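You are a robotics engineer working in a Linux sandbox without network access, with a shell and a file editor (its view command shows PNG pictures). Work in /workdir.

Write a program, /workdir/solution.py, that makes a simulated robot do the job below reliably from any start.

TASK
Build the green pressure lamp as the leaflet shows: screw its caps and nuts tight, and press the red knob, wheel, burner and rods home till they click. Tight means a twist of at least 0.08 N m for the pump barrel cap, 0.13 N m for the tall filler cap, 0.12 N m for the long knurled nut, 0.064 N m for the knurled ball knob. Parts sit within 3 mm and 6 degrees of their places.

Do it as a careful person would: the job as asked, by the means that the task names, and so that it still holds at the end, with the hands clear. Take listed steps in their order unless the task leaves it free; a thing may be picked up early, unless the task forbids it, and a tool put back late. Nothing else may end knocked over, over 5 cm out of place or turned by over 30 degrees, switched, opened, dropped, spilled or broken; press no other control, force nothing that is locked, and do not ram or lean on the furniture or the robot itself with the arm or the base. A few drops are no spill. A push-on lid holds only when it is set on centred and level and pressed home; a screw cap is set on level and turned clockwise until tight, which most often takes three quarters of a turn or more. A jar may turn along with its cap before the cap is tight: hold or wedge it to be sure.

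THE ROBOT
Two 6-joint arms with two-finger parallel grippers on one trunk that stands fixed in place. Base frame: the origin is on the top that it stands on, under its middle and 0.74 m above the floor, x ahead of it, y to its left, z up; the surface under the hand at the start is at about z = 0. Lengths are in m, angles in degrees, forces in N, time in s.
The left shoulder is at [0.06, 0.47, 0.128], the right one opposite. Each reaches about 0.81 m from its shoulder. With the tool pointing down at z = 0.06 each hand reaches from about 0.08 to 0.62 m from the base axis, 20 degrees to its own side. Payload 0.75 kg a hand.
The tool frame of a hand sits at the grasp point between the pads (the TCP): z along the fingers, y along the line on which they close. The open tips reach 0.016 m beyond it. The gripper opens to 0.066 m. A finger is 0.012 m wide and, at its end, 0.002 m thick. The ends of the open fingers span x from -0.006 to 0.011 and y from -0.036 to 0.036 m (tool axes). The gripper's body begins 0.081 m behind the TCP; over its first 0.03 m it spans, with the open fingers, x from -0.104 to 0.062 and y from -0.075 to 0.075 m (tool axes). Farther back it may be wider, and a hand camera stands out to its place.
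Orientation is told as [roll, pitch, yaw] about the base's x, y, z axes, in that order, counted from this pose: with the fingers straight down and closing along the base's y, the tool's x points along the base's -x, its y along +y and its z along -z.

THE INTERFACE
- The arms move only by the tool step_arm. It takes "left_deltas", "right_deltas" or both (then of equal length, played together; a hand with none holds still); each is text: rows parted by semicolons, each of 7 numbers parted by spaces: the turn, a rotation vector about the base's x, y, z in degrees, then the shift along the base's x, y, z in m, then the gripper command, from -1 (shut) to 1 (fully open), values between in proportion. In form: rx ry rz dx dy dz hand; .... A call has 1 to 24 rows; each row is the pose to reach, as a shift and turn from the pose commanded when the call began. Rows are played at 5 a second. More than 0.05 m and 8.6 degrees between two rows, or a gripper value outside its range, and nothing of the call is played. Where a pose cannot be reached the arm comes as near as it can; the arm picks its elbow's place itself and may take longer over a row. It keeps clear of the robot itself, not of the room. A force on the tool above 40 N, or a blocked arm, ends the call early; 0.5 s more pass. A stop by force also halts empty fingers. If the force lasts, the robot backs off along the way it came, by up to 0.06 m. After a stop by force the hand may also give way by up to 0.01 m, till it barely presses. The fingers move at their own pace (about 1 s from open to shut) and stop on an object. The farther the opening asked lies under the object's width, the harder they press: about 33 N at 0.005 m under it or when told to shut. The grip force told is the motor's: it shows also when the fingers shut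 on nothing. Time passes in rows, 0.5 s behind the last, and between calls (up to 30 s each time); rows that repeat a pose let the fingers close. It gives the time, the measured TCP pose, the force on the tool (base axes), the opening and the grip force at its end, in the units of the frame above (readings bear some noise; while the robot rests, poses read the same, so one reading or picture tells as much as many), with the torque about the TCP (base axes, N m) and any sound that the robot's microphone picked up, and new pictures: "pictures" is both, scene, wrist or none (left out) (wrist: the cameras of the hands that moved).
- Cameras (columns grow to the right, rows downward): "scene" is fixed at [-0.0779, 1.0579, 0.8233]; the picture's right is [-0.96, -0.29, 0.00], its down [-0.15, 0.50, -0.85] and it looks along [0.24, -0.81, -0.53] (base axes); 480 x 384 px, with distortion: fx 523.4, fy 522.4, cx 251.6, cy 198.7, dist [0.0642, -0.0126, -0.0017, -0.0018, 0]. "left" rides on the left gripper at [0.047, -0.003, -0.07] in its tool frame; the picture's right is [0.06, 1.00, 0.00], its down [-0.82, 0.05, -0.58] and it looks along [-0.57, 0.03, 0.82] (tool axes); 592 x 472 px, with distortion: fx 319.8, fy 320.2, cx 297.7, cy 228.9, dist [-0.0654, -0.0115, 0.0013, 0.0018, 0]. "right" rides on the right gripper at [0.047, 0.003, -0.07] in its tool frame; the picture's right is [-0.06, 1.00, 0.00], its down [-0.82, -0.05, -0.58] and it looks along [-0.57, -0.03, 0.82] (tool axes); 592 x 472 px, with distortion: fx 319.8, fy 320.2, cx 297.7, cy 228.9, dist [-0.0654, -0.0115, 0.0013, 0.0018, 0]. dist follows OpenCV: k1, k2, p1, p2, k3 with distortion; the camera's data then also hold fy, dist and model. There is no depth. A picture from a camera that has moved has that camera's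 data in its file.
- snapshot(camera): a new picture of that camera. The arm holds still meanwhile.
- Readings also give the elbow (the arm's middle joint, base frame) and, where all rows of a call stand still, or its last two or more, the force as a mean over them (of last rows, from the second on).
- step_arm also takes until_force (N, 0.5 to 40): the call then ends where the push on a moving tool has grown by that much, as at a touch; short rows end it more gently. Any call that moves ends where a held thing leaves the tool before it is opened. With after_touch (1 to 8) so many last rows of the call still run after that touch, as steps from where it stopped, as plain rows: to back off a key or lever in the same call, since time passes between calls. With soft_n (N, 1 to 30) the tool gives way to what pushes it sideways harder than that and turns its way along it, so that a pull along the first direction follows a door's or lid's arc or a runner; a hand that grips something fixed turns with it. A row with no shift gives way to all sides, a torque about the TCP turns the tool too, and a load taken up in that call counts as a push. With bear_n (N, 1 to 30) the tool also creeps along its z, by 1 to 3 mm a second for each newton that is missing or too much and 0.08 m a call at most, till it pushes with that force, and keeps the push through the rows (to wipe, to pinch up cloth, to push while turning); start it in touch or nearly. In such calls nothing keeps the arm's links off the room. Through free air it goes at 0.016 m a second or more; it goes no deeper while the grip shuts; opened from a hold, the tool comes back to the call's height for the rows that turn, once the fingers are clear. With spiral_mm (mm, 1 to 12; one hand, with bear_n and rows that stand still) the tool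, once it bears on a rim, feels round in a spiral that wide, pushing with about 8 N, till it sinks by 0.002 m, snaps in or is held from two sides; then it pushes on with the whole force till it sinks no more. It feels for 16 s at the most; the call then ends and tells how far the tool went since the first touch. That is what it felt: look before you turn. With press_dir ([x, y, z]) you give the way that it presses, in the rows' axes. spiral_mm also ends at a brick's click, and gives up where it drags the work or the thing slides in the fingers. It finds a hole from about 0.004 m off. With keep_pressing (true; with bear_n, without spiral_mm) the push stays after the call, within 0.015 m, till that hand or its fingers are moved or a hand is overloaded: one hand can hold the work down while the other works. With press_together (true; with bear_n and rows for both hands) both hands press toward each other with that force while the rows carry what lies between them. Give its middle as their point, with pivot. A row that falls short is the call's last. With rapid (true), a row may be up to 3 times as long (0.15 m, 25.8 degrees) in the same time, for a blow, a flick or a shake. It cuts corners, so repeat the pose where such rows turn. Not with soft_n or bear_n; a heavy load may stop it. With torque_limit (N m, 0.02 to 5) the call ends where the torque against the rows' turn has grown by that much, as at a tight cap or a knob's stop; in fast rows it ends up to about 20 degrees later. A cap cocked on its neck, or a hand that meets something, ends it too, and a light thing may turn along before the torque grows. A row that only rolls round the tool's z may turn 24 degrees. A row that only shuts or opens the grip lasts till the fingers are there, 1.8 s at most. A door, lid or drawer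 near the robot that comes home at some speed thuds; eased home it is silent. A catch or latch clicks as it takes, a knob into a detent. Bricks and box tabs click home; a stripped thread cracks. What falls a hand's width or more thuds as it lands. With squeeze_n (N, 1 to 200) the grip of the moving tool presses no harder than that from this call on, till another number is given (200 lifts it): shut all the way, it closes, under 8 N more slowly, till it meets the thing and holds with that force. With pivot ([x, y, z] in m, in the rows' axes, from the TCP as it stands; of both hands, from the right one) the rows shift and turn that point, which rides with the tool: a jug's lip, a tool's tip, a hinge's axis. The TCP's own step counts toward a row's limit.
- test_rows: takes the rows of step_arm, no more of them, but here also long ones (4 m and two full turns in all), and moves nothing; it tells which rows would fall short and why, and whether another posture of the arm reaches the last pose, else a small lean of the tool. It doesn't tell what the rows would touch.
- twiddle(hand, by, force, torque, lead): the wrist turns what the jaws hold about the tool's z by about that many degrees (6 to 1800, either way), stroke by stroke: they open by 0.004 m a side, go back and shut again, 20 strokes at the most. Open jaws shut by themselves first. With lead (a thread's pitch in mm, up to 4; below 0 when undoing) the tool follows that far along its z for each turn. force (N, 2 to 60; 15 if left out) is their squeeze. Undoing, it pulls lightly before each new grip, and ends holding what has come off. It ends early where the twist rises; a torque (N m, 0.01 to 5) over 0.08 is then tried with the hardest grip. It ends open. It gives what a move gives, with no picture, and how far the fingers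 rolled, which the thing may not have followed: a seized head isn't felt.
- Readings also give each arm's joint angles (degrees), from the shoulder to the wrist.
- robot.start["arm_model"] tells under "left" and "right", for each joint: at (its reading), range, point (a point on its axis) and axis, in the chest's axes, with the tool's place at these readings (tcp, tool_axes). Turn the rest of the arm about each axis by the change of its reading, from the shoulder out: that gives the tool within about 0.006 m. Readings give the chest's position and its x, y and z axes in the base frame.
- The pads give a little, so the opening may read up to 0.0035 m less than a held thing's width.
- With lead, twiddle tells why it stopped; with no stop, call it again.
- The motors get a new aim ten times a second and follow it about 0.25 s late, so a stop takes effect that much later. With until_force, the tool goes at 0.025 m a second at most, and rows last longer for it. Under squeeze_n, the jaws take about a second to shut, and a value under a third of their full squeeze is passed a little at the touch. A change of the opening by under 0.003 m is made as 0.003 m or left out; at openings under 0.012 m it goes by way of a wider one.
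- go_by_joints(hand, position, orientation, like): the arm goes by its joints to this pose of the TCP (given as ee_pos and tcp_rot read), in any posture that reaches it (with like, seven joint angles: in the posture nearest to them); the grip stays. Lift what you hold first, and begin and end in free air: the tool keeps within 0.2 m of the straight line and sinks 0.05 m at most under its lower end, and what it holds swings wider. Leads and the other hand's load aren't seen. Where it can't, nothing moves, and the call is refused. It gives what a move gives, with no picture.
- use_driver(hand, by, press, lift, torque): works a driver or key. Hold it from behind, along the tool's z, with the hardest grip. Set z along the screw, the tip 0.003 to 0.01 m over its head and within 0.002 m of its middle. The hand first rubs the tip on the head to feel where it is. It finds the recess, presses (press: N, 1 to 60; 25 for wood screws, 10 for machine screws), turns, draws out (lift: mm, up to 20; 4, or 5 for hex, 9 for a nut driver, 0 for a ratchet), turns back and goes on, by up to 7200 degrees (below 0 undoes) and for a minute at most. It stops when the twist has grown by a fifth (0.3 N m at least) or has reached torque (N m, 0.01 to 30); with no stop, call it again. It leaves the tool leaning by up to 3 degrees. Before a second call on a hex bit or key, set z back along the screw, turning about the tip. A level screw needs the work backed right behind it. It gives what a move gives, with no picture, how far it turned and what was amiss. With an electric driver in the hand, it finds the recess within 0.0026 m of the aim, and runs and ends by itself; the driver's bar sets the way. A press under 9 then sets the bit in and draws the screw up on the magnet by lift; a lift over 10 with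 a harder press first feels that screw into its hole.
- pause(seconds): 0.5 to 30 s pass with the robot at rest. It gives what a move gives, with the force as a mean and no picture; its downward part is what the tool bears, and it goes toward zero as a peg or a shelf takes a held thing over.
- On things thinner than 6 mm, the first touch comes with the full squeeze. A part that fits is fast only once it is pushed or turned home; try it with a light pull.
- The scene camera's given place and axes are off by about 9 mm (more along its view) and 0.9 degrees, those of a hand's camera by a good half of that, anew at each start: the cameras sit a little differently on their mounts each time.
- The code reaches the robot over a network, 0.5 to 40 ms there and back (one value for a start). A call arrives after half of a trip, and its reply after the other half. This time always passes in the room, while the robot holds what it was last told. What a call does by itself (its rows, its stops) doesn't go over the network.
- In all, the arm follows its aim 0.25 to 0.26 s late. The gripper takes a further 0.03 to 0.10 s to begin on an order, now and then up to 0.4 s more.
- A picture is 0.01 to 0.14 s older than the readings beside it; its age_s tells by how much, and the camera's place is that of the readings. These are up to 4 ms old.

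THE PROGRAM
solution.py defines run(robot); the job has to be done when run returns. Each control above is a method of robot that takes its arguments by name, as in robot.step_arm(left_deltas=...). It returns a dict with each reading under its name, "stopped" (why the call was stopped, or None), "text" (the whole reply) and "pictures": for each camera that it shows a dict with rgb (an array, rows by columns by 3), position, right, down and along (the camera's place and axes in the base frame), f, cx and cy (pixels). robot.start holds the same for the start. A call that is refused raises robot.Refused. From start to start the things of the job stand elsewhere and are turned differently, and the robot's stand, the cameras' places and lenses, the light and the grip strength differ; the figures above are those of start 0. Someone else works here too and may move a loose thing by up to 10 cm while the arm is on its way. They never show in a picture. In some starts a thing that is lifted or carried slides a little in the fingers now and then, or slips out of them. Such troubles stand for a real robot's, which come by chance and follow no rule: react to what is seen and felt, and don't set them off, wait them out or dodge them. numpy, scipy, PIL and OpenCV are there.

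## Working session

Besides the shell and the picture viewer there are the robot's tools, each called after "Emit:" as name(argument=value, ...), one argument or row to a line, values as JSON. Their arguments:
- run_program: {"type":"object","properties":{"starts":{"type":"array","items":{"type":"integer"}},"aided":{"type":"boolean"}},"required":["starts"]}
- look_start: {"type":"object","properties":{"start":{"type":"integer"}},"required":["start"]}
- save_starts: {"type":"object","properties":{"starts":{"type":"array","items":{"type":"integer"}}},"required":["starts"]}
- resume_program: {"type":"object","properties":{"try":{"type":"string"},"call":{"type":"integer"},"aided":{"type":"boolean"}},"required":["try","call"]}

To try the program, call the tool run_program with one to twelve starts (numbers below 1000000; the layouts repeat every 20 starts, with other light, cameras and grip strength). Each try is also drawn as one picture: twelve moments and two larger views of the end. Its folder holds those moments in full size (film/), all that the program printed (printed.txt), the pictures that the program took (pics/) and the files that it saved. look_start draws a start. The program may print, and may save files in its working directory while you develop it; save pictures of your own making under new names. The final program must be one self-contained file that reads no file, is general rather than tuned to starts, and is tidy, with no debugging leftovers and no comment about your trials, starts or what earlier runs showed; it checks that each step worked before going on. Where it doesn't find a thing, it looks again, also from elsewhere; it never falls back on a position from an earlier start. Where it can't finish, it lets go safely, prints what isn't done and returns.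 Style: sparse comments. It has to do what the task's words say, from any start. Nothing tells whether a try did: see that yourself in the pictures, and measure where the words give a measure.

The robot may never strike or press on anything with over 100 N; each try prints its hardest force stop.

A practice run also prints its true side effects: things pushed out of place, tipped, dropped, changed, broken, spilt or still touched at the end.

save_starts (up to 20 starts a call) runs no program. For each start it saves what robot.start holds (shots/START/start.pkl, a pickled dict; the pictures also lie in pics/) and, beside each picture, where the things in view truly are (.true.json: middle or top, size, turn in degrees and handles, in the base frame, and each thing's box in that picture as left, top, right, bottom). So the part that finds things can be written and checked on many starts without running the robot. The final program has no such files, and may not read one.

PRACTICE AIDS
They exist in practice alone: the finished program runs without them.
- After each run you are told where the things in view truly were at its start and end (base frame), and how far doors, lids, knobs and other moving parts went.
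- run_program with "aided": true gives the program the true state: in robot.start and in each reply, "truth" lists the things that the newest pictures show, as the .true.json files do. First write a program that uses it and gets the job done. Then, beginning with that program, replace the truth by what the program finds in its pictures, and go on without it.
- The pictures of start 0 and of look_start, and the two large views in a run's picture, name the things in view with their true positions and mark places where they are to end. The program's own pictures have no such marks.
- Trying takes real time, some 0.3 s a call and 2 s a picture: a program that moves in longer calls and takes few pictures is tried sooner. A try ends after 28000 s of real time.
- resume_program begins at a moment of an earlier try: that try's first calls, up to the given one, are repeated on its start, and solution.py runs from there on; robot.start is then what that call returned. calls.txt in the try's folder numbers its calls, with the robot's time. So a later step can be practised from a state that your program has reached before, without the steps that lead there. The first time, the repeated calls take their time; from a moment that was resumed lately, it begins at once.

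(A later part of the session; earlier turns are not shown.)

```bash
cd /workdir/dev && cat p5_world.py p6_find.py
```

```text
# ---------------------------------------------------------------- the filter

RANDOM = np.random.default_rng(1)


def explore(J, offsets, merit, S, reach):
    """The pose change that best matches the edges, by rounds of ever finer random trials."""
    k = RANDOM.permutation(len(J))[:260]
    J, s, inverse = J[k], np.arange(-reach - 4, reach + 5), np.linalg.inv(S)
    trials = RANDOM.normal(size=(150 * reach, len(S))) @ np.linalg.cholesky(S).T
    trials[0] = 0
    for width in np.geomspace(max(reach / 7, 1.5), 1.0, 3 + reach // 8):
        table = (merit[k, None] * np.exp(-0.5 * ((s[:, None] - offsets[k, None]) / width) ** 2)).max(2)
        table[:, [0, -1]] = table.mean(1, keepdims=True) / 2
        table = np.log(1 + table / (table.mean(1, keepdims=True) + 0.1))
        at = np.clip(trials @ J.T + reach + 4.5, 0, len(s) - 1).astype(int)
        score = table[np.arange(len(k)), at].sum(1) * min(0.5, 50 / len(k))
        score -= 0.5 * (trials @ inverse * trials).sum(1)
        best = trials[np.argsort(-score)[:40]]
        scatter = np.linalg.cholesky(np.linalg.inv(4 * inverse + J.T @ J / len(k) / (0.6 * width) ** 2))
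        trials = np.r_[best, np.repeat(best, 20, 0) + RANDOM.normal(size=(800, len(S))) @ scatter.T]
    return best[0]


def match(J, offsets, merit, S, z0, d):
    """Draws the change d to the nearest edges; z0 is how far the prior's middle lies behind."""
    for sigma in np.geomspace(1.4, 0.6, 7):
        w = merit * np.exp(-0.5 * ((offsets - (J @ d)[:, None]) / sigma) ** 2)
        w = w / (w.sum(1, keepdims=True) + 0.15)
        H = (J.T * w.sum(1)) @ J / (2 * sigma) ** 2
        pull = np.linalg.solve(np.eye(len(S)) + H @ S, J.T @ (w * offsets).sum(1) / (2 * sigma) ** 2 + H @ z0)
        d = S @ pull - z0
    return d, pull, H, w.sum(1)


class World:
    """Both arms' errors and all parts' poses, in one Kalman filter that is fed with edges."""

    def __init__(self, robot):
        self.robot, self.members, self.P, self.sounds = robot, [], np.zeros((0, 0)), []
        self.troubles = Trouble, robot.Refused, ValueError, np.linalg.LinAlgError
        self.last_seen, self.fixed, self.setbacks = {}, set(), 0
        self.arms = [Arm(self, side, robot.start) for side in ('left', 'right')]
        self.left, self.right = self.arms
        self.left.other, self.right.other = self.right, self.left
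        for arm in self.arms:
            arm.correct(arm.errors, np.r_[-0.335, 0.055, np.zeros(28)])
            self.enrol(arm, arm.UNKNOWN)
        self.loosen(50, 1.5)
        self.board = Thing('board', SHAPES['board'])
        self.kit = {name: Thing(name, SHAPES[name.rstrip(' 1234')]) for name in ('tank', *PARTS)}
        self.things = {'board': self.board}

    def call(self, control, **arguments):
        reply = self.listen(getattr(self.robot, control)(**arguments))
        for arm in self.arms:
            arm.read(reply)
            keep, k = np.exp(-arm.travel / 0.6), np.arange(len(self.P))[arm.slot][arm.DRIFT]
            self.P[k] *= keep
            self.P[:, k] *= keep
            self.P[np.ix_(k, k)] += (1 - keep ** 2) * arm.WANDER
            arm.correct(np.r_[arm.errors[:-6], keep * arm.errors[-6:]], 0)
        return reply

    def listen(self, reply):
        self.sounds += [line for line in reply['text'].splitlines() if line.startswith('heard')]
        return reply

    def clicked(self):
        return any(word in sound for sound in self.sounds for word in ('snap', 'click'))

    def enrol(self, member, cov):
        member.slot = slice(len(self.P), len(self.P) + len(cov))
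        self.members.append(member)
        self.P = block_diag(self.P, cov)

    def loosen(self, shift, turn):
        """Allows for the board having slid."""
        A = np.zeros((len(self.P), 6))
        for arm in self.arms:
            A[arm.slot][arm.BASE] = lever(-arm.base[:3, 3])
        self.P += A @ spread([shift, shift, 0], [0, 0, turn]) @ A.T

    def put(self, name, local, cov, parent=None):
        """Enters a part afresh."""
        thing = self.things[name] = self.kit[name]
        if thing.slot is None:
            self.enrol(thing, cov)
        thing.local, thing.parent = local, parent
        self.P[thing.slot], self.P[:, thing.slot] = 0, 0
        self.P[thing.slot, thing.slot] = cov
        return thing

    def lose(self, thing):
        thing.local, thing.parent = self.things.pop(thing.name).T, None
        self.last_seen[thing.name] = thing.T

    def update(self, H, miss, noise):
        gain = self.P @ H.T @ np.linalg.inv(H @ self.P @ H.T + noise)
        for member in self.members:
            member.correct(member.state(), (gain @ miss)[member.slot])
        self.P = self.P - gain @ H @ self.P

    def blur(self, thing, cov):
        self.P[thing.slot, thing.slot] += cov

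    def jostle(self, shift):
        """Allows for the tank having turned and slid between its cleats, and the board with it."""
        self.blur(self.things['tank'], spread([shift, shift, 0], [0, 0, shift]))
        self.loosen(0.3 * shift, 0.05 * shift)

    def save(self):
        return self.P.copy(), [member.state() for member in self.members]

    def load(self, saved):
        self.P = saved[0].copy()
        for member, state in zip(self.members, saved[1]):
            member.correct(state, np.zeros(len(self.P))[member.slot])

    def scene(self, eye):
        return [*self.things.values(), *self.left.fingers, *self.right.fingers, *eye.other.bulk(eye.other.q, 0)[2:]]

    def snap(self, arm):
        reply = self.listen(self.robot.snapshot(camera=arm.side))
        arm.view = view = View(reply['pictures'][arm.side], arm.camera(), arm.wood)
        view.arm, view.placed, arm.wood = arm, True, view.wood
        return view

    def stamp(self, view):
        """Notes where the camera and the hands are now thought to have been for the picture."""
        arm, other = view.arm, view.arm.other
        view.T, view.hands = arm.camera(), arm.bulk(arm.q, arm.opening)[:2] + other.bulk(other.q, other.opening)

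    def stack(self, host):
        """A thing with all that stands firm on it."""
        return [host] + [t for t in self.things.values() if t.parent is host and t.firm]

    def register(self, view, things=None, need=0.43):
        """Fits the picture to what stands firm, with growing allowance for a shoved lamp and for the arm's errors."""
        things = things or [t for t in self.things.values() if t.firm]
        best = before = self.save()
        most = 0.85 * need
        for shove, doubt in ((0, 0), (6, 0), (1, 0.1), (2, 0.2), (4, 0.4), (4, 0.4), (7, 0.7)):
            self.load(before)
            self.P[view.arm.slot, view.arm.slot] += doubt ** 2 * view.arm.UNKNOWN
            self.loosen(20 * doubt, 2 * doubt)
            self.jostle(shove)
            if shove and not doubt:
                self.fit([view], self.stack(self.things['tank']))
            share = self.fit([view], things) - (0.15 * need + 0.1 * doubt) * (shove > 0)
            if share > most:
                best, most = self.save(), share
            if most > need or shove and best is not before:
                break
        self.load(best)
        self.stamp(view)
        return best is not before

    def fit(self, views, things, need=0.0, floor=spread(0.1, 0.1)):
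        """Fits the things' edges to the pictures. Returns the share that matched; under need, nothing changes."""
        n, before = len(self.P), self.save()
        dx, share = np.zeros(n), 0.0
        for turn in range(4):
            blocks, A, seen = [], [], []
            for view in views:
                view.T, eye = view.arm.camera(), view.arm.camera_sway(n)
                edges = Edges(view, things, self.scene(view.arm), 6.0 if len(things) > 2 else 4.0)
                seen += [(view, edges)] * (len(edges.P) > 0)
                for i in np.unique(edges.owner):
                    P, g = edges.P[edges.owner == i], edges.push[edges.owner == i]
                    blocks.append(np.c_[g, np.cross(P - P.mean(0), g)])
                    A.append(lever(-P.mean(0)) @ (things[i].sway(n) - eye))
            if sum(len(block) for block in blocks) < 12:
                share = 0.0
                break
            J, A = block_diag(*blocks), np.vstack(A)
            S, z0 = A @ self.P @ A.T + np.kron(np.eye(len(blocks)), floor), A @ dx
            if turn == 0:
                doubt = np.percentile(np.sqrt(((J @ S) * J).sum(1)), 90)
            reach = int(np.clip(2.5 * doubt + 2.5, 3, 45))
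            offsets, merit = (np.vstack(v) for v in zip(*[crossings(*pair, reach, 3 if reach < 10 else 6) for pair in seen]))
            d = np.zeros(len(S))
            if doubt > 1.3:
                near = np.linalg.inv(np.linalg.inv(S) + (turn > 0) * J.T @ J / len(J) / (0.5 * doubt) ** 2)
                d = explore(J, offsets, merit, near, reach)
            d, pull, H, hits = match(J, offsets, merit, S, z0, d)
            dx, share = self.P @ A.T @ pull, hits.mean()
            for member, state in zip(self.members, before[1]):
                member.correct(state, dx[member.slot])
            doubt = min(doubt, np.percentile(np.abs(J @ d), 90)) / 4
            if doubt < 0.5:
                break
        if share <= need:
            self.load(before)
        else:
            K = self.P @ A.T
            self.P = self.P - K @ np.linalg.solve(np.eye(len(S)) + H @ S, H @ K.T)
            self.P = (self.P + self.P.T) / 2
        for view in views:
            self.stamp(view)
        self.count = [len(edges.P) for _, edges in seen]  #D
        return share


# ---------------------------------------------------------------- finding things

class Chart:
    """A picture made ready for searching: undistorted maps of edges by direction, of colours and of what is hidden."""

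    HALF = np.array([330, 264])
    COARSE = 4

    def __init__(self, view, known):
        self.view = view
        grid = np.stack(np.meshgrid(*[np.arange(-h, h, dtype=np.float32) for h in self.HALF]), -1)
        rgb = view.sample(view.rgb, grid)
        coarse = grid[2::self.COARSE, 2::self.COARSE]
        depth, stuff, _ = (v.reshape(coarse.shape[:2]) for v in cast(known + view.hands, view.T[:3, 3], view.rays(coarse.reshape(-1, 2))))
        blind = cv2.dilate((np.isin(stuff, (FINGER, BODY)) | ~view.within(coarse)).astype(np.uint8), np.ones((3, 3)))
        self.depth = np.pad(np.where(blind, 0, depth)[1:-1, 1:-1], 1)
        tones = rgb @ OPPONENT.T
        gx, gy = (cv2.Sobel(tones, -1, *d) / 4 for d in ((1, 0), (0, 1)))
        xx, xy, yy = (gx * gx).sum(2), (gx * gy).sum(2), (gy * gy).sum(2)
        power = (xx + yy) / (2 * cv2.blur(tones[..., 0], (5, 5)) + 80) ** 2
        strength, angle = power / (power + 0.06 ** 2), np.arctan2(2 * xy, xx - yy)
        self.edges = []
        for a in np.arange(8) * np.pi / 4:
            edge = cv2.dilate(strength * np.maximum(np.cos(angle - np.float32(a)), 0) ** 2, np.ones((3, 3)))
            self.edges.append((100 * (cv2.blur(edge, (3, 3)) - 0.5 * cv2.blur(edge, (21, 21)))).astype(np.int8))
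        self.edges = np.array(self.edges)
        tones = view.tones(cv2.blur(rgb, (3, 3)))
        self.colours = np.array([(100 * evidence(stuff, tones)).astype(np.int8) for stuff in range(ANY + 1)])

    def at(self, uv):
        u, v = (np.clip(uv[..., k] + self.HALF[k] + 0.5, 0, 2 * self.HALF[k] - 1).astype(np.int32) for k in (0, 1))
        return v, u

    def tint(self, stuff, P):
        """The evidence for the stuff at the points, 0 where they cannot be seen."""
        v, u = self.at(self.view.project(P))
        seen = self.depth[v // self.COARSE, u // self.COARSE] > norm(P - self.view.T[:3, 3], axis=-1) - 12 * MM
        return self.colours[stuff, v, u] * seen / 100

    def scores(self, thing, shifts, step=6.0, inset=2.5):
        """For each shift of the thing: the sums of edge and of colour evidence, and the number of points seen."""
        view = self.view
        edges = Edges(view, [thing], [thing], step, whole=True)
        P = edges.P.astype(np.float32) + shifts[:, None].astype(np.float32)
        uv = view.project(P)
        v, u = self.at(uv)
        seen = self.depth[v // self.COARSE, u // self.COARSE] > norm(P - view.T[:3, 3], axis=2) - 12 * MM
        way = np.round(np.arctan2(*edges.normal.T[::-1]) / (np.pi / 8)).astype(int) % 8
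        colour = 0
        for side, stuff, other in zip((-inset, inset), edges.stuff, edges.stuff[::-1]):
            there = self.at(uv + side * edges.normal)
            colour = colour + np.where(stuff == GREY, -0.5 * np.maximum(self.colours[(other, *there)], 0),
                                       self.colours[(stuff, *there)])
        return np.array([(self.edges[way, v, u] * seen).sum(1) / 100, (colour * seen).sum(1) / 100, seen.sum(1)])


def square(half, pitch):
    s = np.arange(-half, half + pitch / 2, pitch) * MM
    return np.array([(x, y, 0) for x in s for y in s])


def lock(world, view, half):
    """Finds the tank within half millimetres of where it is thought to be, and the board from there."""
    tank, arm = world.things['tank'], view.arm
    chart, shifts = Chart(view, []), square(half, 4)
    _, colour, seen = chart.scores(tank, shifts, 14.0, 7.0)
    shift = shifts[np.argmax(colour / (seen + 60))]
    middle = tank.T[:3, 3] + 0.06 * Z
    g = view.slopes((middle + shift)[None])[0]
    H = np.c_[g, np.cross(middle + shift, g)] @ -arm.camera_sway(len(world.P))
    world.update(H, g @ shift, 7 ** 2 * np.eye(2))


def polish(thing, views, known, S):
    """Fits one part to several pictures; returns the share of its edges that matched, and their number."""
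    start, hits = thing.local, np.zeros(0)
    for reach in (9, 4, 3):
        seen = [(view, Edges(view, [thing], [thing, *known, *view.hands], 3.5)) for view in views]
        seen = [(view, edges) for view, edges in seen if len(edges.P)]
        if not seen:
            return 0.0, 0
        centre = apply(thing.T, thing.cloud.mean(0))
        J = np.vstack([np.c_[e.push, np.cross(e.P - centre, e.push)] for _, e in seen])
        offsets, merit = (np.vstack(v) for v in zip(*[crossings(view, e, reach) for view, e in seen]))
        L = lever(centre - thing.T[:3, 3])
        z0 = np.linalg.solve(L, gap(thing.local, start))
        d, _, _, hits = match(J, offsets, merit, S, z0, explore(J, offsets, merit, S, reach) if reach > 4 else np.zeros(6))
        thing.local = nudge(thing.local, L @ d)
    return hits.mean(), len(hits)


def attitudes(part, fallen):
    """The turns in which a part may stand, or lie."""
    if part.name == 'burner':
        return [rot(Z * yaw) @ rot(Y * 72 * DEG) @ rot(Z * roll * DEG) for yaw in np.arange(40) * 9 * DEG
                for roll in ((150, 180, 210, 0, 45, 90, 270, 315) if fallen else (150, 180, 210))]
    radius, height = np.ptp(part.cloud, axis=0)[1:] / (2, 1)
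    n = int(np.clip(height / (0.8 * MM), 24, 60))
    lying = [rot(Z * yaw) @ rot(Y * 90 * DEG) for yaw in np.arange(n) * 2 * np.pi / n]
    if not fallen:
        return lying[:n // 2] if part.name == 'nut' else [np.eye(3)]
    standing = [rot(Z * yaw * DEG) @ R for R in (np.eye(3), rot(X * np.pi))[:2 - (part.name in REVERSIBLE)]
                for yaw in (range(0, 360, 30) if len(part.shapes) > 1 else (0,))]
    return standing * int(height < 5 * radius) + lying * int(height > 0.85 * radius and part.name != 'hood')


def candidates(part, charts, known, zone, fallen, extra=()):
    """The poses in the zone (two corners) that best explain the pictures, as (share, number, pose)."""
    low, high = np.array(zone, float) * MM
    counts = np.ceil((high - low) / 0.11).astype(int)
    size, clutter = (high - low) / counts, cKDTree(np.vstack([apply(t.T, t.cloud) for t in known[1:]]))
    grid = np.array(list(itertools.product(*[np.arange(-s / 2, s / 2 + 2 * MM, 3 * MM) for s in size], [0.0])))
    stuff, rough = part.shapes[0].stuff[-2 if part.name == 'hood' else 2], []
    for tile in np.ndindex(*counts):
        centre = np.r_[low + (np.array(tile) + 0.5) * size, 0]
        level, sky = floor(centre + grid), centre + 30 * Z
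        top = np.maximum(30 - cast(known, sky, unit(grid - 30 * Z))[0], 0)
        ground = np.r_[(grid + level[:, None] * Z)[top < 0.06], (grid + top[:, None] * Z)[(top > 0.06) & fallen]]
        for R in attitudes(part, fallen):
            centre[2] = ((part.middle - part.cloud) @ R[2]).max()
            shifts = ground[clutter.query(centre + ground, distance_upper_bound=5 * MM)[0] > 5 * MM]
            if stuff in (BRASS, GREEN, RED, DARK):
                marks = (centre + shifts)[:, None] + min(4 * MM, centre[2] / 3) * np.array([X, -X, Y, -Y])
                shifts = shifts[sum(chart.tint(stuff, marks).mean(1) for chart in charts) > 0.3]
            if len(shifts):
                thing = part.at(frame(centre - R @ part.middle, R))
                edge, colour, seen = sum(chart.scores(thing, shifts) for chart in charts)
                score = (edge + 0.25 * colour) / (seen + 0.3 * seen.max() + 20)
                for _ in range(3):
                    k = score.argmax()
                    rough.append((score[k], centre + shifts[k], shifted(thing.local, shifts[k])))
                    score[norm(shifts - shifts[k], axis=1) < 15 * MM] = -9
    chosen = []
    for score, place, T in sorted(rough, key=lambda r: -r[0]):
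        near = [other for at, other in chosen if norm(place - at) < 10 * MM]
        new = all(T[:3, 2] @ other[:3, 2] < 0.8 for other in near) and len(near) < 1 + 2 * fallen
        if len(chosen) < 5 + 9 * fallen and score > 0 and new:
            chosen.append((place, T))
    loose = spread([3, 3, 2 + 2 * fallen], 10 if part.name == 'burner' else [3 + 3 * fallen, 3 + 3 * fallen, 8])
    ghosts = [part.at(T) for T in (*extra, *[T for _, T in chosen])]
    return [(*polish(ghost, [chart.view for chart in charts], known, loose), ghost.local) for ghost in ghosts]


def enough(name):
    """The share of a part's edges that has to match."""
    return 0.33 if name == 'burner' else 0.45


def find(world, zones, views, fallen=False, extra=()):
    """Enters the parts that the pictures show in their zones; the best match has first claim to a spot."""
    known, options = list(world.things.values()), []
    charts = [Chart(view, known) for view in views if view.placed]
    for name, zone in zones.items() if charts else ():
        middle = np.r_[np.mean(zone, 0) * MM, 0]
        near = sorted(charts, key=lambda chart: norm(chart.view.T[:3, 3] + 0.2 * chart.view.T[:3, 2] - middle))
        likely = [*extra, HOMES[name]] if name in HOMES else extra
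        for share, count, T in candidates(world.kit[name], near[:4 if name in LARGE or fallen else 9], known, zone,
                                          fallen, likely):
            options.append((share * count / (count + 6) - enough(name), name, T))
    say('  find', ' '.join('%s %.2f %s' % (name, merit, pose(T)) for merit, name, T in sorted(options, key=lambda o: -o[0])[:3]))  #D
    for merit, name, T in sorted(options, key=lambda option: -option[0]):
        others = cKDTree(np.vstack([apply(t.T, t.cloud) for t in world.things.values()][1:]))
        crowded = (others.query(apply(T, world.kit[name].outline))[0] < 3 * MM).mean() > (0.5 if fallen else 0.2)
        if merit > 0 and name not in world.things and not crowded:
            world.put(name, T, spread(1, 3))


def track(views, part, near, far):
    """Fits one part to pictures. It is taken to have moved far only where that explains them clearly better.
    Returns whether it was seen."""
    world, need = views[0].arm.world, enough(part.name)
    before = world.save()
    best, most = before, max(need - 0.15, 0.26)
    for cov, handicap in ((near, 0.0), (0.2 * far, 0.08), (far, 0.13)):
        world.load(before)
        world.blur(part, cov)
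        share = world.fit(views, world.stack(part)) - handicap
        if share > most:
            best, most = world.save(), share
        if most > need + 0.15:
            break
    world.load(best)
    return best is not before
```

```bash
cd /workdir/dev && cat p7_plan.py p8_survey.py
```

```text
# ---------------------------------------------------------------- planning

LEAFLET = np.array([(0.255 + 0.65 * z, y, z) for y in np.arange(-0.2, 0.221, 0.03) for z in np.arange(0, 0.25, 0.03)])
HAND_CLOUD = np.vstack([hull.cloud(15 * MM) for hull in HAND])
STRAIN = np.array([1.0, 1.0, 0.8, 0.5, 0.4, 0.25])
REST = np.array([-20, -15, 75, 0, 105, 0]) * DEG
WIDE = 15 * MM


def floor(P):
    """The height of the board, of the table, or of the clutter that may lie at the board's ends."""
    x, y = P[..., 0], np.abs(P[..., 1])
    return np.where(y > 0.45, 0.08, np.where((np.abs(x - 0.03) < 0.162) & (y < 0.413), BOARD_TOP * MM, 0))


def strain(Q):
    """How near the joints are to their limits, from 0 upward; infinite beyond them."""
    room = np.nan_to_num(np.minimum(Q - LIMITS[0], LIMITS[1] - Q), nan=-1)
    stretch = 5 * np.exp(-np.abs(Q[..., 2] - LIMITS[0, 2]) / (13 * DEG))
    return np.where(room.min(-1) > 0, np.exp(-np.abs(room) / (10 * DEG)).sum(-1) + stretch, np.inf)


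def between(A, B, pitch=4 * MM):
    """Poses along the straight line from A to B."""
    d = gap(B, A)
    return np.array([nudge(A, d * s) for s in np.linspace(0, 1, 2 + int(max(norm(d[:3]), 0.1 * norm(d[3:])) / pitch))])


class Room:
    """What one arm has to keep clear of, as points with radii."""

    def __init__(self, arm, skip=(), close=(), postures=()):
        """The things in close may be come near to; postures are those that the other arm is going to take."""
        self.arm, other = arm, arm.other
        foot = apply(arm.base, -arm.shoulder)
        groups = [(LEAFLET, 0.02), (np.linspace(foot, foot + 0.7 * Z, 24), 0.055)]
        groups += [(apply(a.base, np.linspace(-0.1 * Z, 0 * Z, 6)), 0.082) for a in (arm, other)]
        groups += [(apply(t.T, t.cloud), 0) for t in arm.world.things.values() if t not in (*skip, *close, arm.held)]
        for q in [other.q] * (other not in skip) + [q for q in postures if np.isfinite(q).all()]:
            T, joints = other.posed(q)
            groups += [(apply(T, HAND_CLOUD), 0.01), *[(apply(T @ t.local, t.cloud[::2]), 0.003) for t in other.fingers],
                       (np.linspace(joints[1:3], joints[2:4], 12).reshape(-1, 3), 0.055)]
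        self.strict = sum(len(points) for points, _ in groups)
        groups += [(apply(t.T, t.cloud), 0) for t in close]
        self.points = np.vstack([points for points, _ in groups]).astype(np.float32)
        self.radii = np.concatenate([np.full(len(points), radius) for points, radius in groups])
        self.tree = cKDTree(self.points)

    def margins(self, Q, opening, load=None):
        """How far the hand and its load (points in the tool's axes) stay clear at each posture."""
        margins = np.full(len(Q), -1.0)
        valid = np.flatnonzero(np.isfinite(strain(Q)))
        for k in np.array_split(valid, len(valid) // 24 + 1) if len(valid) else ():
            margins[k] = self.measure(*self.arm.posed(Q[k]), opening, load)
        return margins

    def measure(self, T, joints, opening, load):
        t, R = T[:, None, :3, 3], T[:, :3, :3]
        corners = np.vstack([h.corners for h in HAND] +
                            [h.corners + side * Y * opening / 2 for side in (-1, 1) for h in FINGERS[side]])
        corners = corners @ R.swapaxes(1, 2) + t
        out = corners[..., 2] - floor(corners)
        out[:, -32:] += 4 * MM * (out[:, -32:] > 1.2 * MM) * (self.strict < len(self.points))
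        out = np.minimum(out.min(1), 0.04)
        out = np.minimum.reduce([out, joints[:, 2, 1] + 0.53, joints[:, 3, 2] - 0.07, 0.21 - joints[:, 3, 0]])
        near = np.flatnonzero(((self.points > corners.min((0, 1)) - 0.08) & (self.points < corners.max((0, 1)) + 0.08)).all(1))
        local = (self.points[near] - t.astype(np.float32)) @ R.astype(np.float32)
        local[..., 1] = np.abs(local[..., 1])
        pose, k = np.nonzero((np.abs(local + np.float32([0.02, 0, 0.11])) < np.float32([0.15, 0.13, 0.17])).all(2))
        p, k = local[pose, k], near[k]
        far = np.minimum.reduce([(hull.planes[:, :3] @ (p - shift).T + hull.planes[:, 3:]).max(0) - spare
                                 for hulls, shift, spare in ((HAND, 0, 3 * MM), (FINGERS[1], Y * opening / 2, 0))
                                 for hull in hulls]) - self.radii[k]
        np.minimum.at(out, pose, far + 5 * MM * (k >= self.strict) * (far > 0.7 * MM))
        links = np.linspace(joints[:, 2], joints[:, 3], 6, axis=1)
        groups = [(links, 0.045)] + ([] if load is None else [(load @ R.swapaxes(1, 2) + t, 0)])
        for points, radius in groups:
            far, k = self.tree.query(points, distance_upper_bound=radius + 0.05)
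            far = np.minimum(far - self.radii[k % len(self.radii)], points[..., 2] - floor(points))
            out = np.minimum(out, far.min(1) - radius)
        return out

    def route(self, goal, opening):
        """A clear joint path from where the arm is: two random trees grow until they meet, then corners are cut."""
        arm = self.arm
        load = None if arm.held is None else apply(arm.held.local, arm.held.outline)
        ends = np.array([arm.q.clip(LIMITS[0] + 1e-3, LIMITS[1] - 1e-3), goal])
        tight, tips = self.margins(ends, opening, load), arm.posed(ends)[0][:, :3, 3]

        def leg(a, b):
            """The straight way from a toward b, as far as it is clear; near the ends it may be as tight as they are."""
            Q = np.linspace(a, b, 2 + int(norm((b - a) * [0.7, 0.7, 0.5, 0.3, 0.3, 0.12]) / 0.008))
            away = norm(arm.posed(Q)[0][:, None, :3, 3] - tips, axis=2)
            need = np.minimum((tight - 1.5 * MM + 0.2 * np.maximum(away - 2 * tight, 0)).min(1), WIDE)
            for k in range(1, len(Q), 12):
                blocked = np.flatnonzero(self.margins(Q[k:k + 12], opening, load) < need[k:k + 12])
                if len(blocked):
                    return Q[:max(k + blocked[0] - 1, 1)]
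            return Q

        def grow(tree, target):
            branch = min(tree, key=lambda branch: norm((branch[-1] - target) * STRAIN))
            tree.append(np.r_[branch, leg(branch[-1], target)[1:]])
            return tree[-1][-1]

        trees = [[q[None]] for q in ends]
        for n, target in enumerate([goal, *self.samples(ends, 500)]):
            target = grow(trees[n % 2], target)
            if np.allclose(grow(trees[1 - n % 2], target), target):
                break
        else:
            raise Trouble(f'the {arm.side} arm finds no clear way')
        path = np.r_[trees[0][-1], trees[1][-1][-2::-1]]
        for _ in range(40 * (n > 0)):
            i, j = np.sort(RANDOM.integers(-5, len(path) + 5, 2).clip(0, len(path) - 1))
            cut = leg(path[i], path[j])
            if np.allclose(cut[-1], path[j]) and len(cut) <= j - i:
                path = np.r_[path[:i], cut, path[j + 1:]]
        return path

    def samples(self, ends, count):
        """Random postures between and round the ends, ever more widely strewn."""
        wild = np.linspace(0.4, 1.5, count)[:, None]
        Q = ends[0] + RANDOM.uniform(-0.5, 1.5, (count, 1)).clip(0, 1) * (ends[1] - ends[0])
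        T = self.arm.posed(Q)[0]
        T[:, :3, 3] += wild * (RANDOM.normal((0, 0, 0.1), 0.08, (count, 3)) - 0.05 * T[:, :3, 2])
        moved = self.arm.solve(T)
        Q = Q + wild * RANDOM.normal([0, -20, -5, 0, 0, 0], [20, 15, 15, 8, 15, 15], Q.shape) * DEG
        Q = np.where(np.isfinite(strain(moved))[:, None] & (RANDOM.random((count, 1)) < 0.7), moved, Q)
        return Q[np.isfinite(strain(Q))]


def travel(arm, goal, opening=None):
    """Goes to a posture through free air."""
    path = Room(arm).route(goal, max(arm.opening, opening or 0))
    path[0] = arm.q
    if opening is not None:
        arm.hand = 2 * opening / OPEN - 1
    if not arm.follow(path, 30 * MM if arm.held is None else 24 * MM, True):
        raise Trouble(f'the {arm.side} arm was stopped on its way')
    if not arm.sure and Room(arm).margins(arm.q[None], arm.opening)[0] > 12 * MM:
        arm.anchor()


def park(arm):
    travel(arm, REST * [1 if arm.side == 'left' else -1, 1, 1, 1, 1, 1], OPEN)


def line(arm, goal, stride=15 * MM):
    """Moves the tool straight to a pose."""
    Q = arm.solve(between(arm.T, goal))
    if not np.isfinite(Q).all() or np.abs(np.diff(Q, axis=0)).max() > 20 * DEG:
        raise Trouble(f'the {arm.side} arm cannot reach that far')
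    if not arm.follow(Q - Q[0] + arm.q, stride):
        raise Trouble(f'the {arm.side} arm was stopped')


def withdraw(arm):
    """Draws the open hand out from between the parts, upward or back along the fingers."""
    room, back, choices = Room(arm), -arm.T[:3, 2], []
    for way, length in itertools.product((Z, unit(Z + back), back), (0.03, 0.045, 0.06, 0.08)):
        goal = shifted(arm.T, way * length)
        margins = room.margins(arm.solve(between(arm.T, goal)), arm.opening)
        choices.append((min(margins[-1], WIDE) + 5 * min(margins.min() - margins[0], 0) - 0.03 * length, goal))
    line(arm, max(choices, key=lambda choice: choice[0])[1])


def creep(arm, goal, point):
    """One small move to the goal, minding most where a point of the tool gets to, and sparing joints that would
    have to turn back. Returns whether there was anything to gain."""
    weight = 1 / np.r_[0.15 * MM, 0.15 * MM, 0.5 * MM, 0.4 * DEG, 0.4 * DEG, 0.4 * DEG]
    e = weight * gap(goal @ frame(point), arm.T @ frame(point))
    J = weight[:, None] * lever(-arm.T[:3, :3] @ point) @ np.kron(np.eye(2), arm.base[:3, :3]) @ arm.J
    least, best = e @ e - 3, None
    for free in np.array(list(itertools.product((0, 1), repeat=6))[1:]):
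        dq = np.linalg.solve((J * free).T @ (J * free) + np.eye(6) / DEG ** 2, (J * free).T @ e)
        cost = norm(J @ dq - e) ** 2 + free @ ((np.sign(dq) != arm.slack) * [2, 30, 15, 2, 3, 1] + 0.2)
        if cost < least:
            least, best = cost, dq
    say('     creep', e / weight / np.r_[[MM] * 3, [DEG] * 3], None if best is None else best / DEG, arm.slack, arm.force)  #D
    if best is not None and not arm.follow(np.array([arm.q, arm.q + best]), 4 * MM):
        raise Trouble(f'the {arm.side} arm was stopped')
    return best is not None


def above(arm, goal, point):
    return apply(arm.T, point)[2] - apply(goal, point)[2]


def steer(arm, goal, point, steps=4, spare=1.2 * MM):
    """Creeps to the goal; the tool may stay under it by spare."""
    for _ in range(steps):
        height = above(arm, goal, point)
        if not creep(arm, shifted(goal, np.clip(height, -spare, 0) * Z), point):
            break


def lower(arm, goal, point):
    """Creeps down the upright line to the goal, or until the tool meets something; returns how far it fell short."""
    calm = max(arm.force[2], 3.0)
    for _ in range(60):
        height = above(arm, goal, point)
        stride = min(height, 2.5 * MM) if height < 9 * MM else min(height - 6.5 * MM, 10 * MM)
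        if height < 0.7 * MM or not creep(arm, shifted(goal, (height - stride) * Z), point):
            break
        if height - above(arm, goal, point) > 0.7 * stride:
            calm = min(max(arm.force[2], 2.0), calm + 1.5)
        if arm.force[2] > calm + 6:
            break
    return above(arm, goal, point)


def sights(arm, target, distances, slopes):
    """Postures from which the camera sees the target clear of the fingers, with each one's line of sight."""
    grid = itertools.product(np.arange(0, 360, 15.0), slopes, (0, -35, 35, -70, 70, -110, 110), distances)
    way, slope, roll, far = (np.array(list(grid)) * [DEG, DEG, DEG, 1]).T
    V = spins(Z, way) @ spins(Y, np.pi / 2 + slope)
    R = V @ spins(Z, roll) @ rot(Y * 17 * DEG)
    Q = arm.solve(frames(target - far[:, None] * V[:, :, 2] - R @ arm.mount[:3, 3], R))
    k = np.isfinite(strain(Q))
    return Q[k], V[k, :, 2], far[k], roll[k]


def visit(arm, Q, cost, suits=None):
    """Goes to the cheapest of the postures Q that is clear and suits."""
    room = Room(arm)
    order = np.argsort(cost + 0.6 * strain(Q) + 0.15 * norm((Q - arm.q) * STRAIN, axis=1))[:1200]
    for k in np.array_split(order, len(order) // 24 + 1):
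        for i in k[room.margins(Q[k], OPEN) > WIDE + 8 * MM]:
            if suits is None or suits(i):
                return travel(arm, Q[i], OPEN)
    raise Trouble(f'the {arm.side} arm finds no place to look from')


def aim(arm, target, way, slope, far):
    """Points the camera at the target, as nearly as it can along that heading and slope (degrees)."""
    Q, lines, distance, roll = sights(arm, target, far * np.array([0.85, 1, 1.2]), slope + np.array([-24, -12, 0, 10]))
    wish = heading(way * DEG) * np.cos(slope * DEG) - Z * np.sin(slope * DEG)
    visit(arm, Q, 2 * norm(lines - wish, axis=1) + 2 * np.abs(distance / far - 1) + 0.3 * np.abs(roll))


# ---------------------------------------------------------------- looking round

SURVEY = [('left', (-30, 170), -30, 65), ('left', (0, 260), -80, 55), ('left', (-150, -40), -80, 55),
          ('right', (-140, -110), 70, 65), ('right', (-160, -240), 100, 70), ('right', (-20, -150), 100, 65),
          ('right', (40, -160), 30, 62), ('right', (110, -300), 0, 58), ('right', (-30, -320), 20, 70),
          ('right', (-50, -320), -40, 60), ('right', (40, -350), -50, 65)]


def look(arm):
    """Takes a picture and places it by what stands firm."""
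    view = arm.world.snap(arm)
    view.placed = arm.world.register(view)
    return view


def get_bearings(world):
    tank, views = world.put('tank', spot(0, 0, BOARD_TOP), spread([0.7, 0.7, 0.1], [0.1, 0.1, 1])), []
    for arm, side in ((world.left, 1), (world.right, -1)):
        for way, slope in ((-60, 55), (-40, 62), (-80, 50), (-55, 68)):
            aim(arm, np.array([0, 0.04 * side, 0.06]), way * side, slope, 0.3)
            view = world.snap(arm)
            any(world.fit([view], arm.fingers, 0.6, spread(0.3, 0.3)) > 0.6 for _ in range(3))
            before = world.save()
            lock(world, view, 100)
            if world.register(view, [world.board, tank], 0.47):
                views.append(view)
                break
            world.load(before)
        else:
            raise Trouble('the tank is not to be seen')
    return views


def survey(world):
    """Finds the board, both arms' errors and the parts."""
    views = get_bearings(world)
    for name, T in HOMES.items():
        if name not in ZONES:
            world.put(name, T, spread([0.7, 0.7, 0.1], [0.5, 0.5, 1]))
    for side, at, way, slope in SURVEY:
        arm = getattr(world, side)
        aim(arm, np.r_[at, 15] * MM, way, slope, 0.3)
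        views.append(look(arm))
    for _ in range(2):
        find(world, {name: zone for name, zone in ZONES.items() if name not in world.things}, views)


def by_nearness(world, point):
    return sorted(world.arms, key=lambda arm: norm(arm.base[:2, 3] - point[:2]))


def seek(world, step):
    """Looks for a part where it was seen last, and then ever farther from there."""
    name, seat = step.name, step.place.pose(world)
    last = world.last_seen.get(name, frame(np.r_[np.mean(ZONES.get(name, np.zeros((2, 2))), 0) * MM, 0]))
    start, views = last[:2, 3] / MM, []
    tiles = sorted(itertools.product((-220, -20, 160), range(-400, 401, 200)), key=lambda at: norm(at - start))
    for at, half in [(start, 130), *[(tile, 110) for tile in tiles]]:
        target = np.r_[at, 15] * MM
        for turn in (-50, 50, 0):
            for arm in by_nearness(world, target):
                out = target - arm.base[:3, 3]
                with contextlib.suppress(Trouble):
                    aim(arm, target, np.arctan2(out[1], out[0]) / DEG + turn, 62, 0.28)
                    views.append(look(arm))
                    break
        find(world, {name: np.add(at, [[-half], [half]])}, views[-6:], True, [last, seat])
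        if name in world.things:
            world.things[name].firm = False
            return
    raise Trouble(f'the {name} is nowhere to be seen')


def wide_hole(view, part, known, height):
    """The evidence that the nut's end at this height has the wide hole, not the narrow one; 0 where it is unseen."""
    P = apply(part.T, [r * MM * heading(a) + height * Z for r in (4.7, 8.2) for a in np.arange(12) * np.pi / 6])
    eye, uv = view.T[:3, 3], view.project(P)
    seen = view.within(uv) & (cast([part, *known, *view.hands], eye, unit(P - eye))[0] > norm(P - eye, axis=1) - 0.5 * MM)
    inner, outer = view.tones(view.sample(view.rgb, uv[None])[0])[:, 0].reshape(2, -1)
    return (unit(eye - P[0]) @ part.T[:3, 2]) ** 2 * (ramp(outer - inner, 0.1, 0.6) * seen.reshape(2, -1).all(0)).mean()


def which_way(part, views, known):
    """Fits a part to the pictures, also end over end. Gives the better pose, its match and how clearly it is better."""
    ghosts = [part.at(part.T @ frame(part.middle, R) @ frame(-part.middle)) for R in (np.eye(3), rot(X * np.pi))]
    ghosts = ghosts[:1 if part.name in LARGE else 2]
    shares, counts = np.array([polish(ghost, views, known, spread(2, 5)) for ghost in ghosts]).T
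    merits = (shares - 0.3) * counts / max(counts.mean(), 1) + 0.03 * np.array([ghost.T[2, 2] for ghost in ghosts])
    if part.name == 'nut':
        merits += [sum(wide_hole(view, ghost, known, 0) - wide_hole(view, ghost, known, 2 * part.middle[2])
                       for view in views) for ghost in ghosts]
    say('  inspect', part.name, shares, counts, merits, pose(ghosts[merits.argmax()].T))  #D
    return ghosts[merits.argmax()].T, shares.max(), np.ptp(merits) if part.name == 'nut' else 1


def inspect(world, part):
    """Looks closely at a part from two sides or more, and makes out which end is which."""
    views, axis, known = [], part.T[:3, 2], [t for t in world.things.values() if t is not part]
    middle, outline = apply(part.T, part.middle), apply(part.T, part.outline)

    def suits(i):
        eye = middle - far[i] * lines[i]
        return (cast(known, eye, unit(outline - eye))[0] > norm(outline - eye, axis=1) - 2 * MM).mean() > clear

    for clear, arm in itertools.product((0.85, 0.85, 0.5, 0.1), by_nearness(world, middle)):
        Q, lines, far, roll = sights(arm, middle, np.array([0.13, 0.18, 0.24]) + part.sizes.max(), (28, 40, 52, 64))
        cost = 4 * np.abs(np.abs(lines @ axis) - 0.72) + 6 * far + 0.2 * np.abs(roll)
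        for view in views:
            cost += 5 * np.maximum(lines @ unit(middle - view.T[:3, 3]) - 0.6, 0)
        with contextlib.suppress(Trouble):
            visit(arm, Q, cost, suits)
            views.append(look(arm))
        T, share, lead = which_way(part, views, known)
        if len(views) > 1 and (lead > 0.5 or share < enough(part.name) - 0.08):
            break
    if share < enough(part.name) - 0.08:
        world.lose(part)
        raise Trouble(f'the {part.name} is not where it was')
    host = world.things['tank'] if middle[2] > 0.07 else world.board
    if len(part.shapes) == 1 and abs(T[2, 2]) < 0.9:
        T = T @ spot(0, 0, 0, np.arctan2(T[2, 1], T[2, 0]) / DEG)
    world.put(part.name, inv(host.T) @ T, spread(0.7, 1.5), host).firm = True
```

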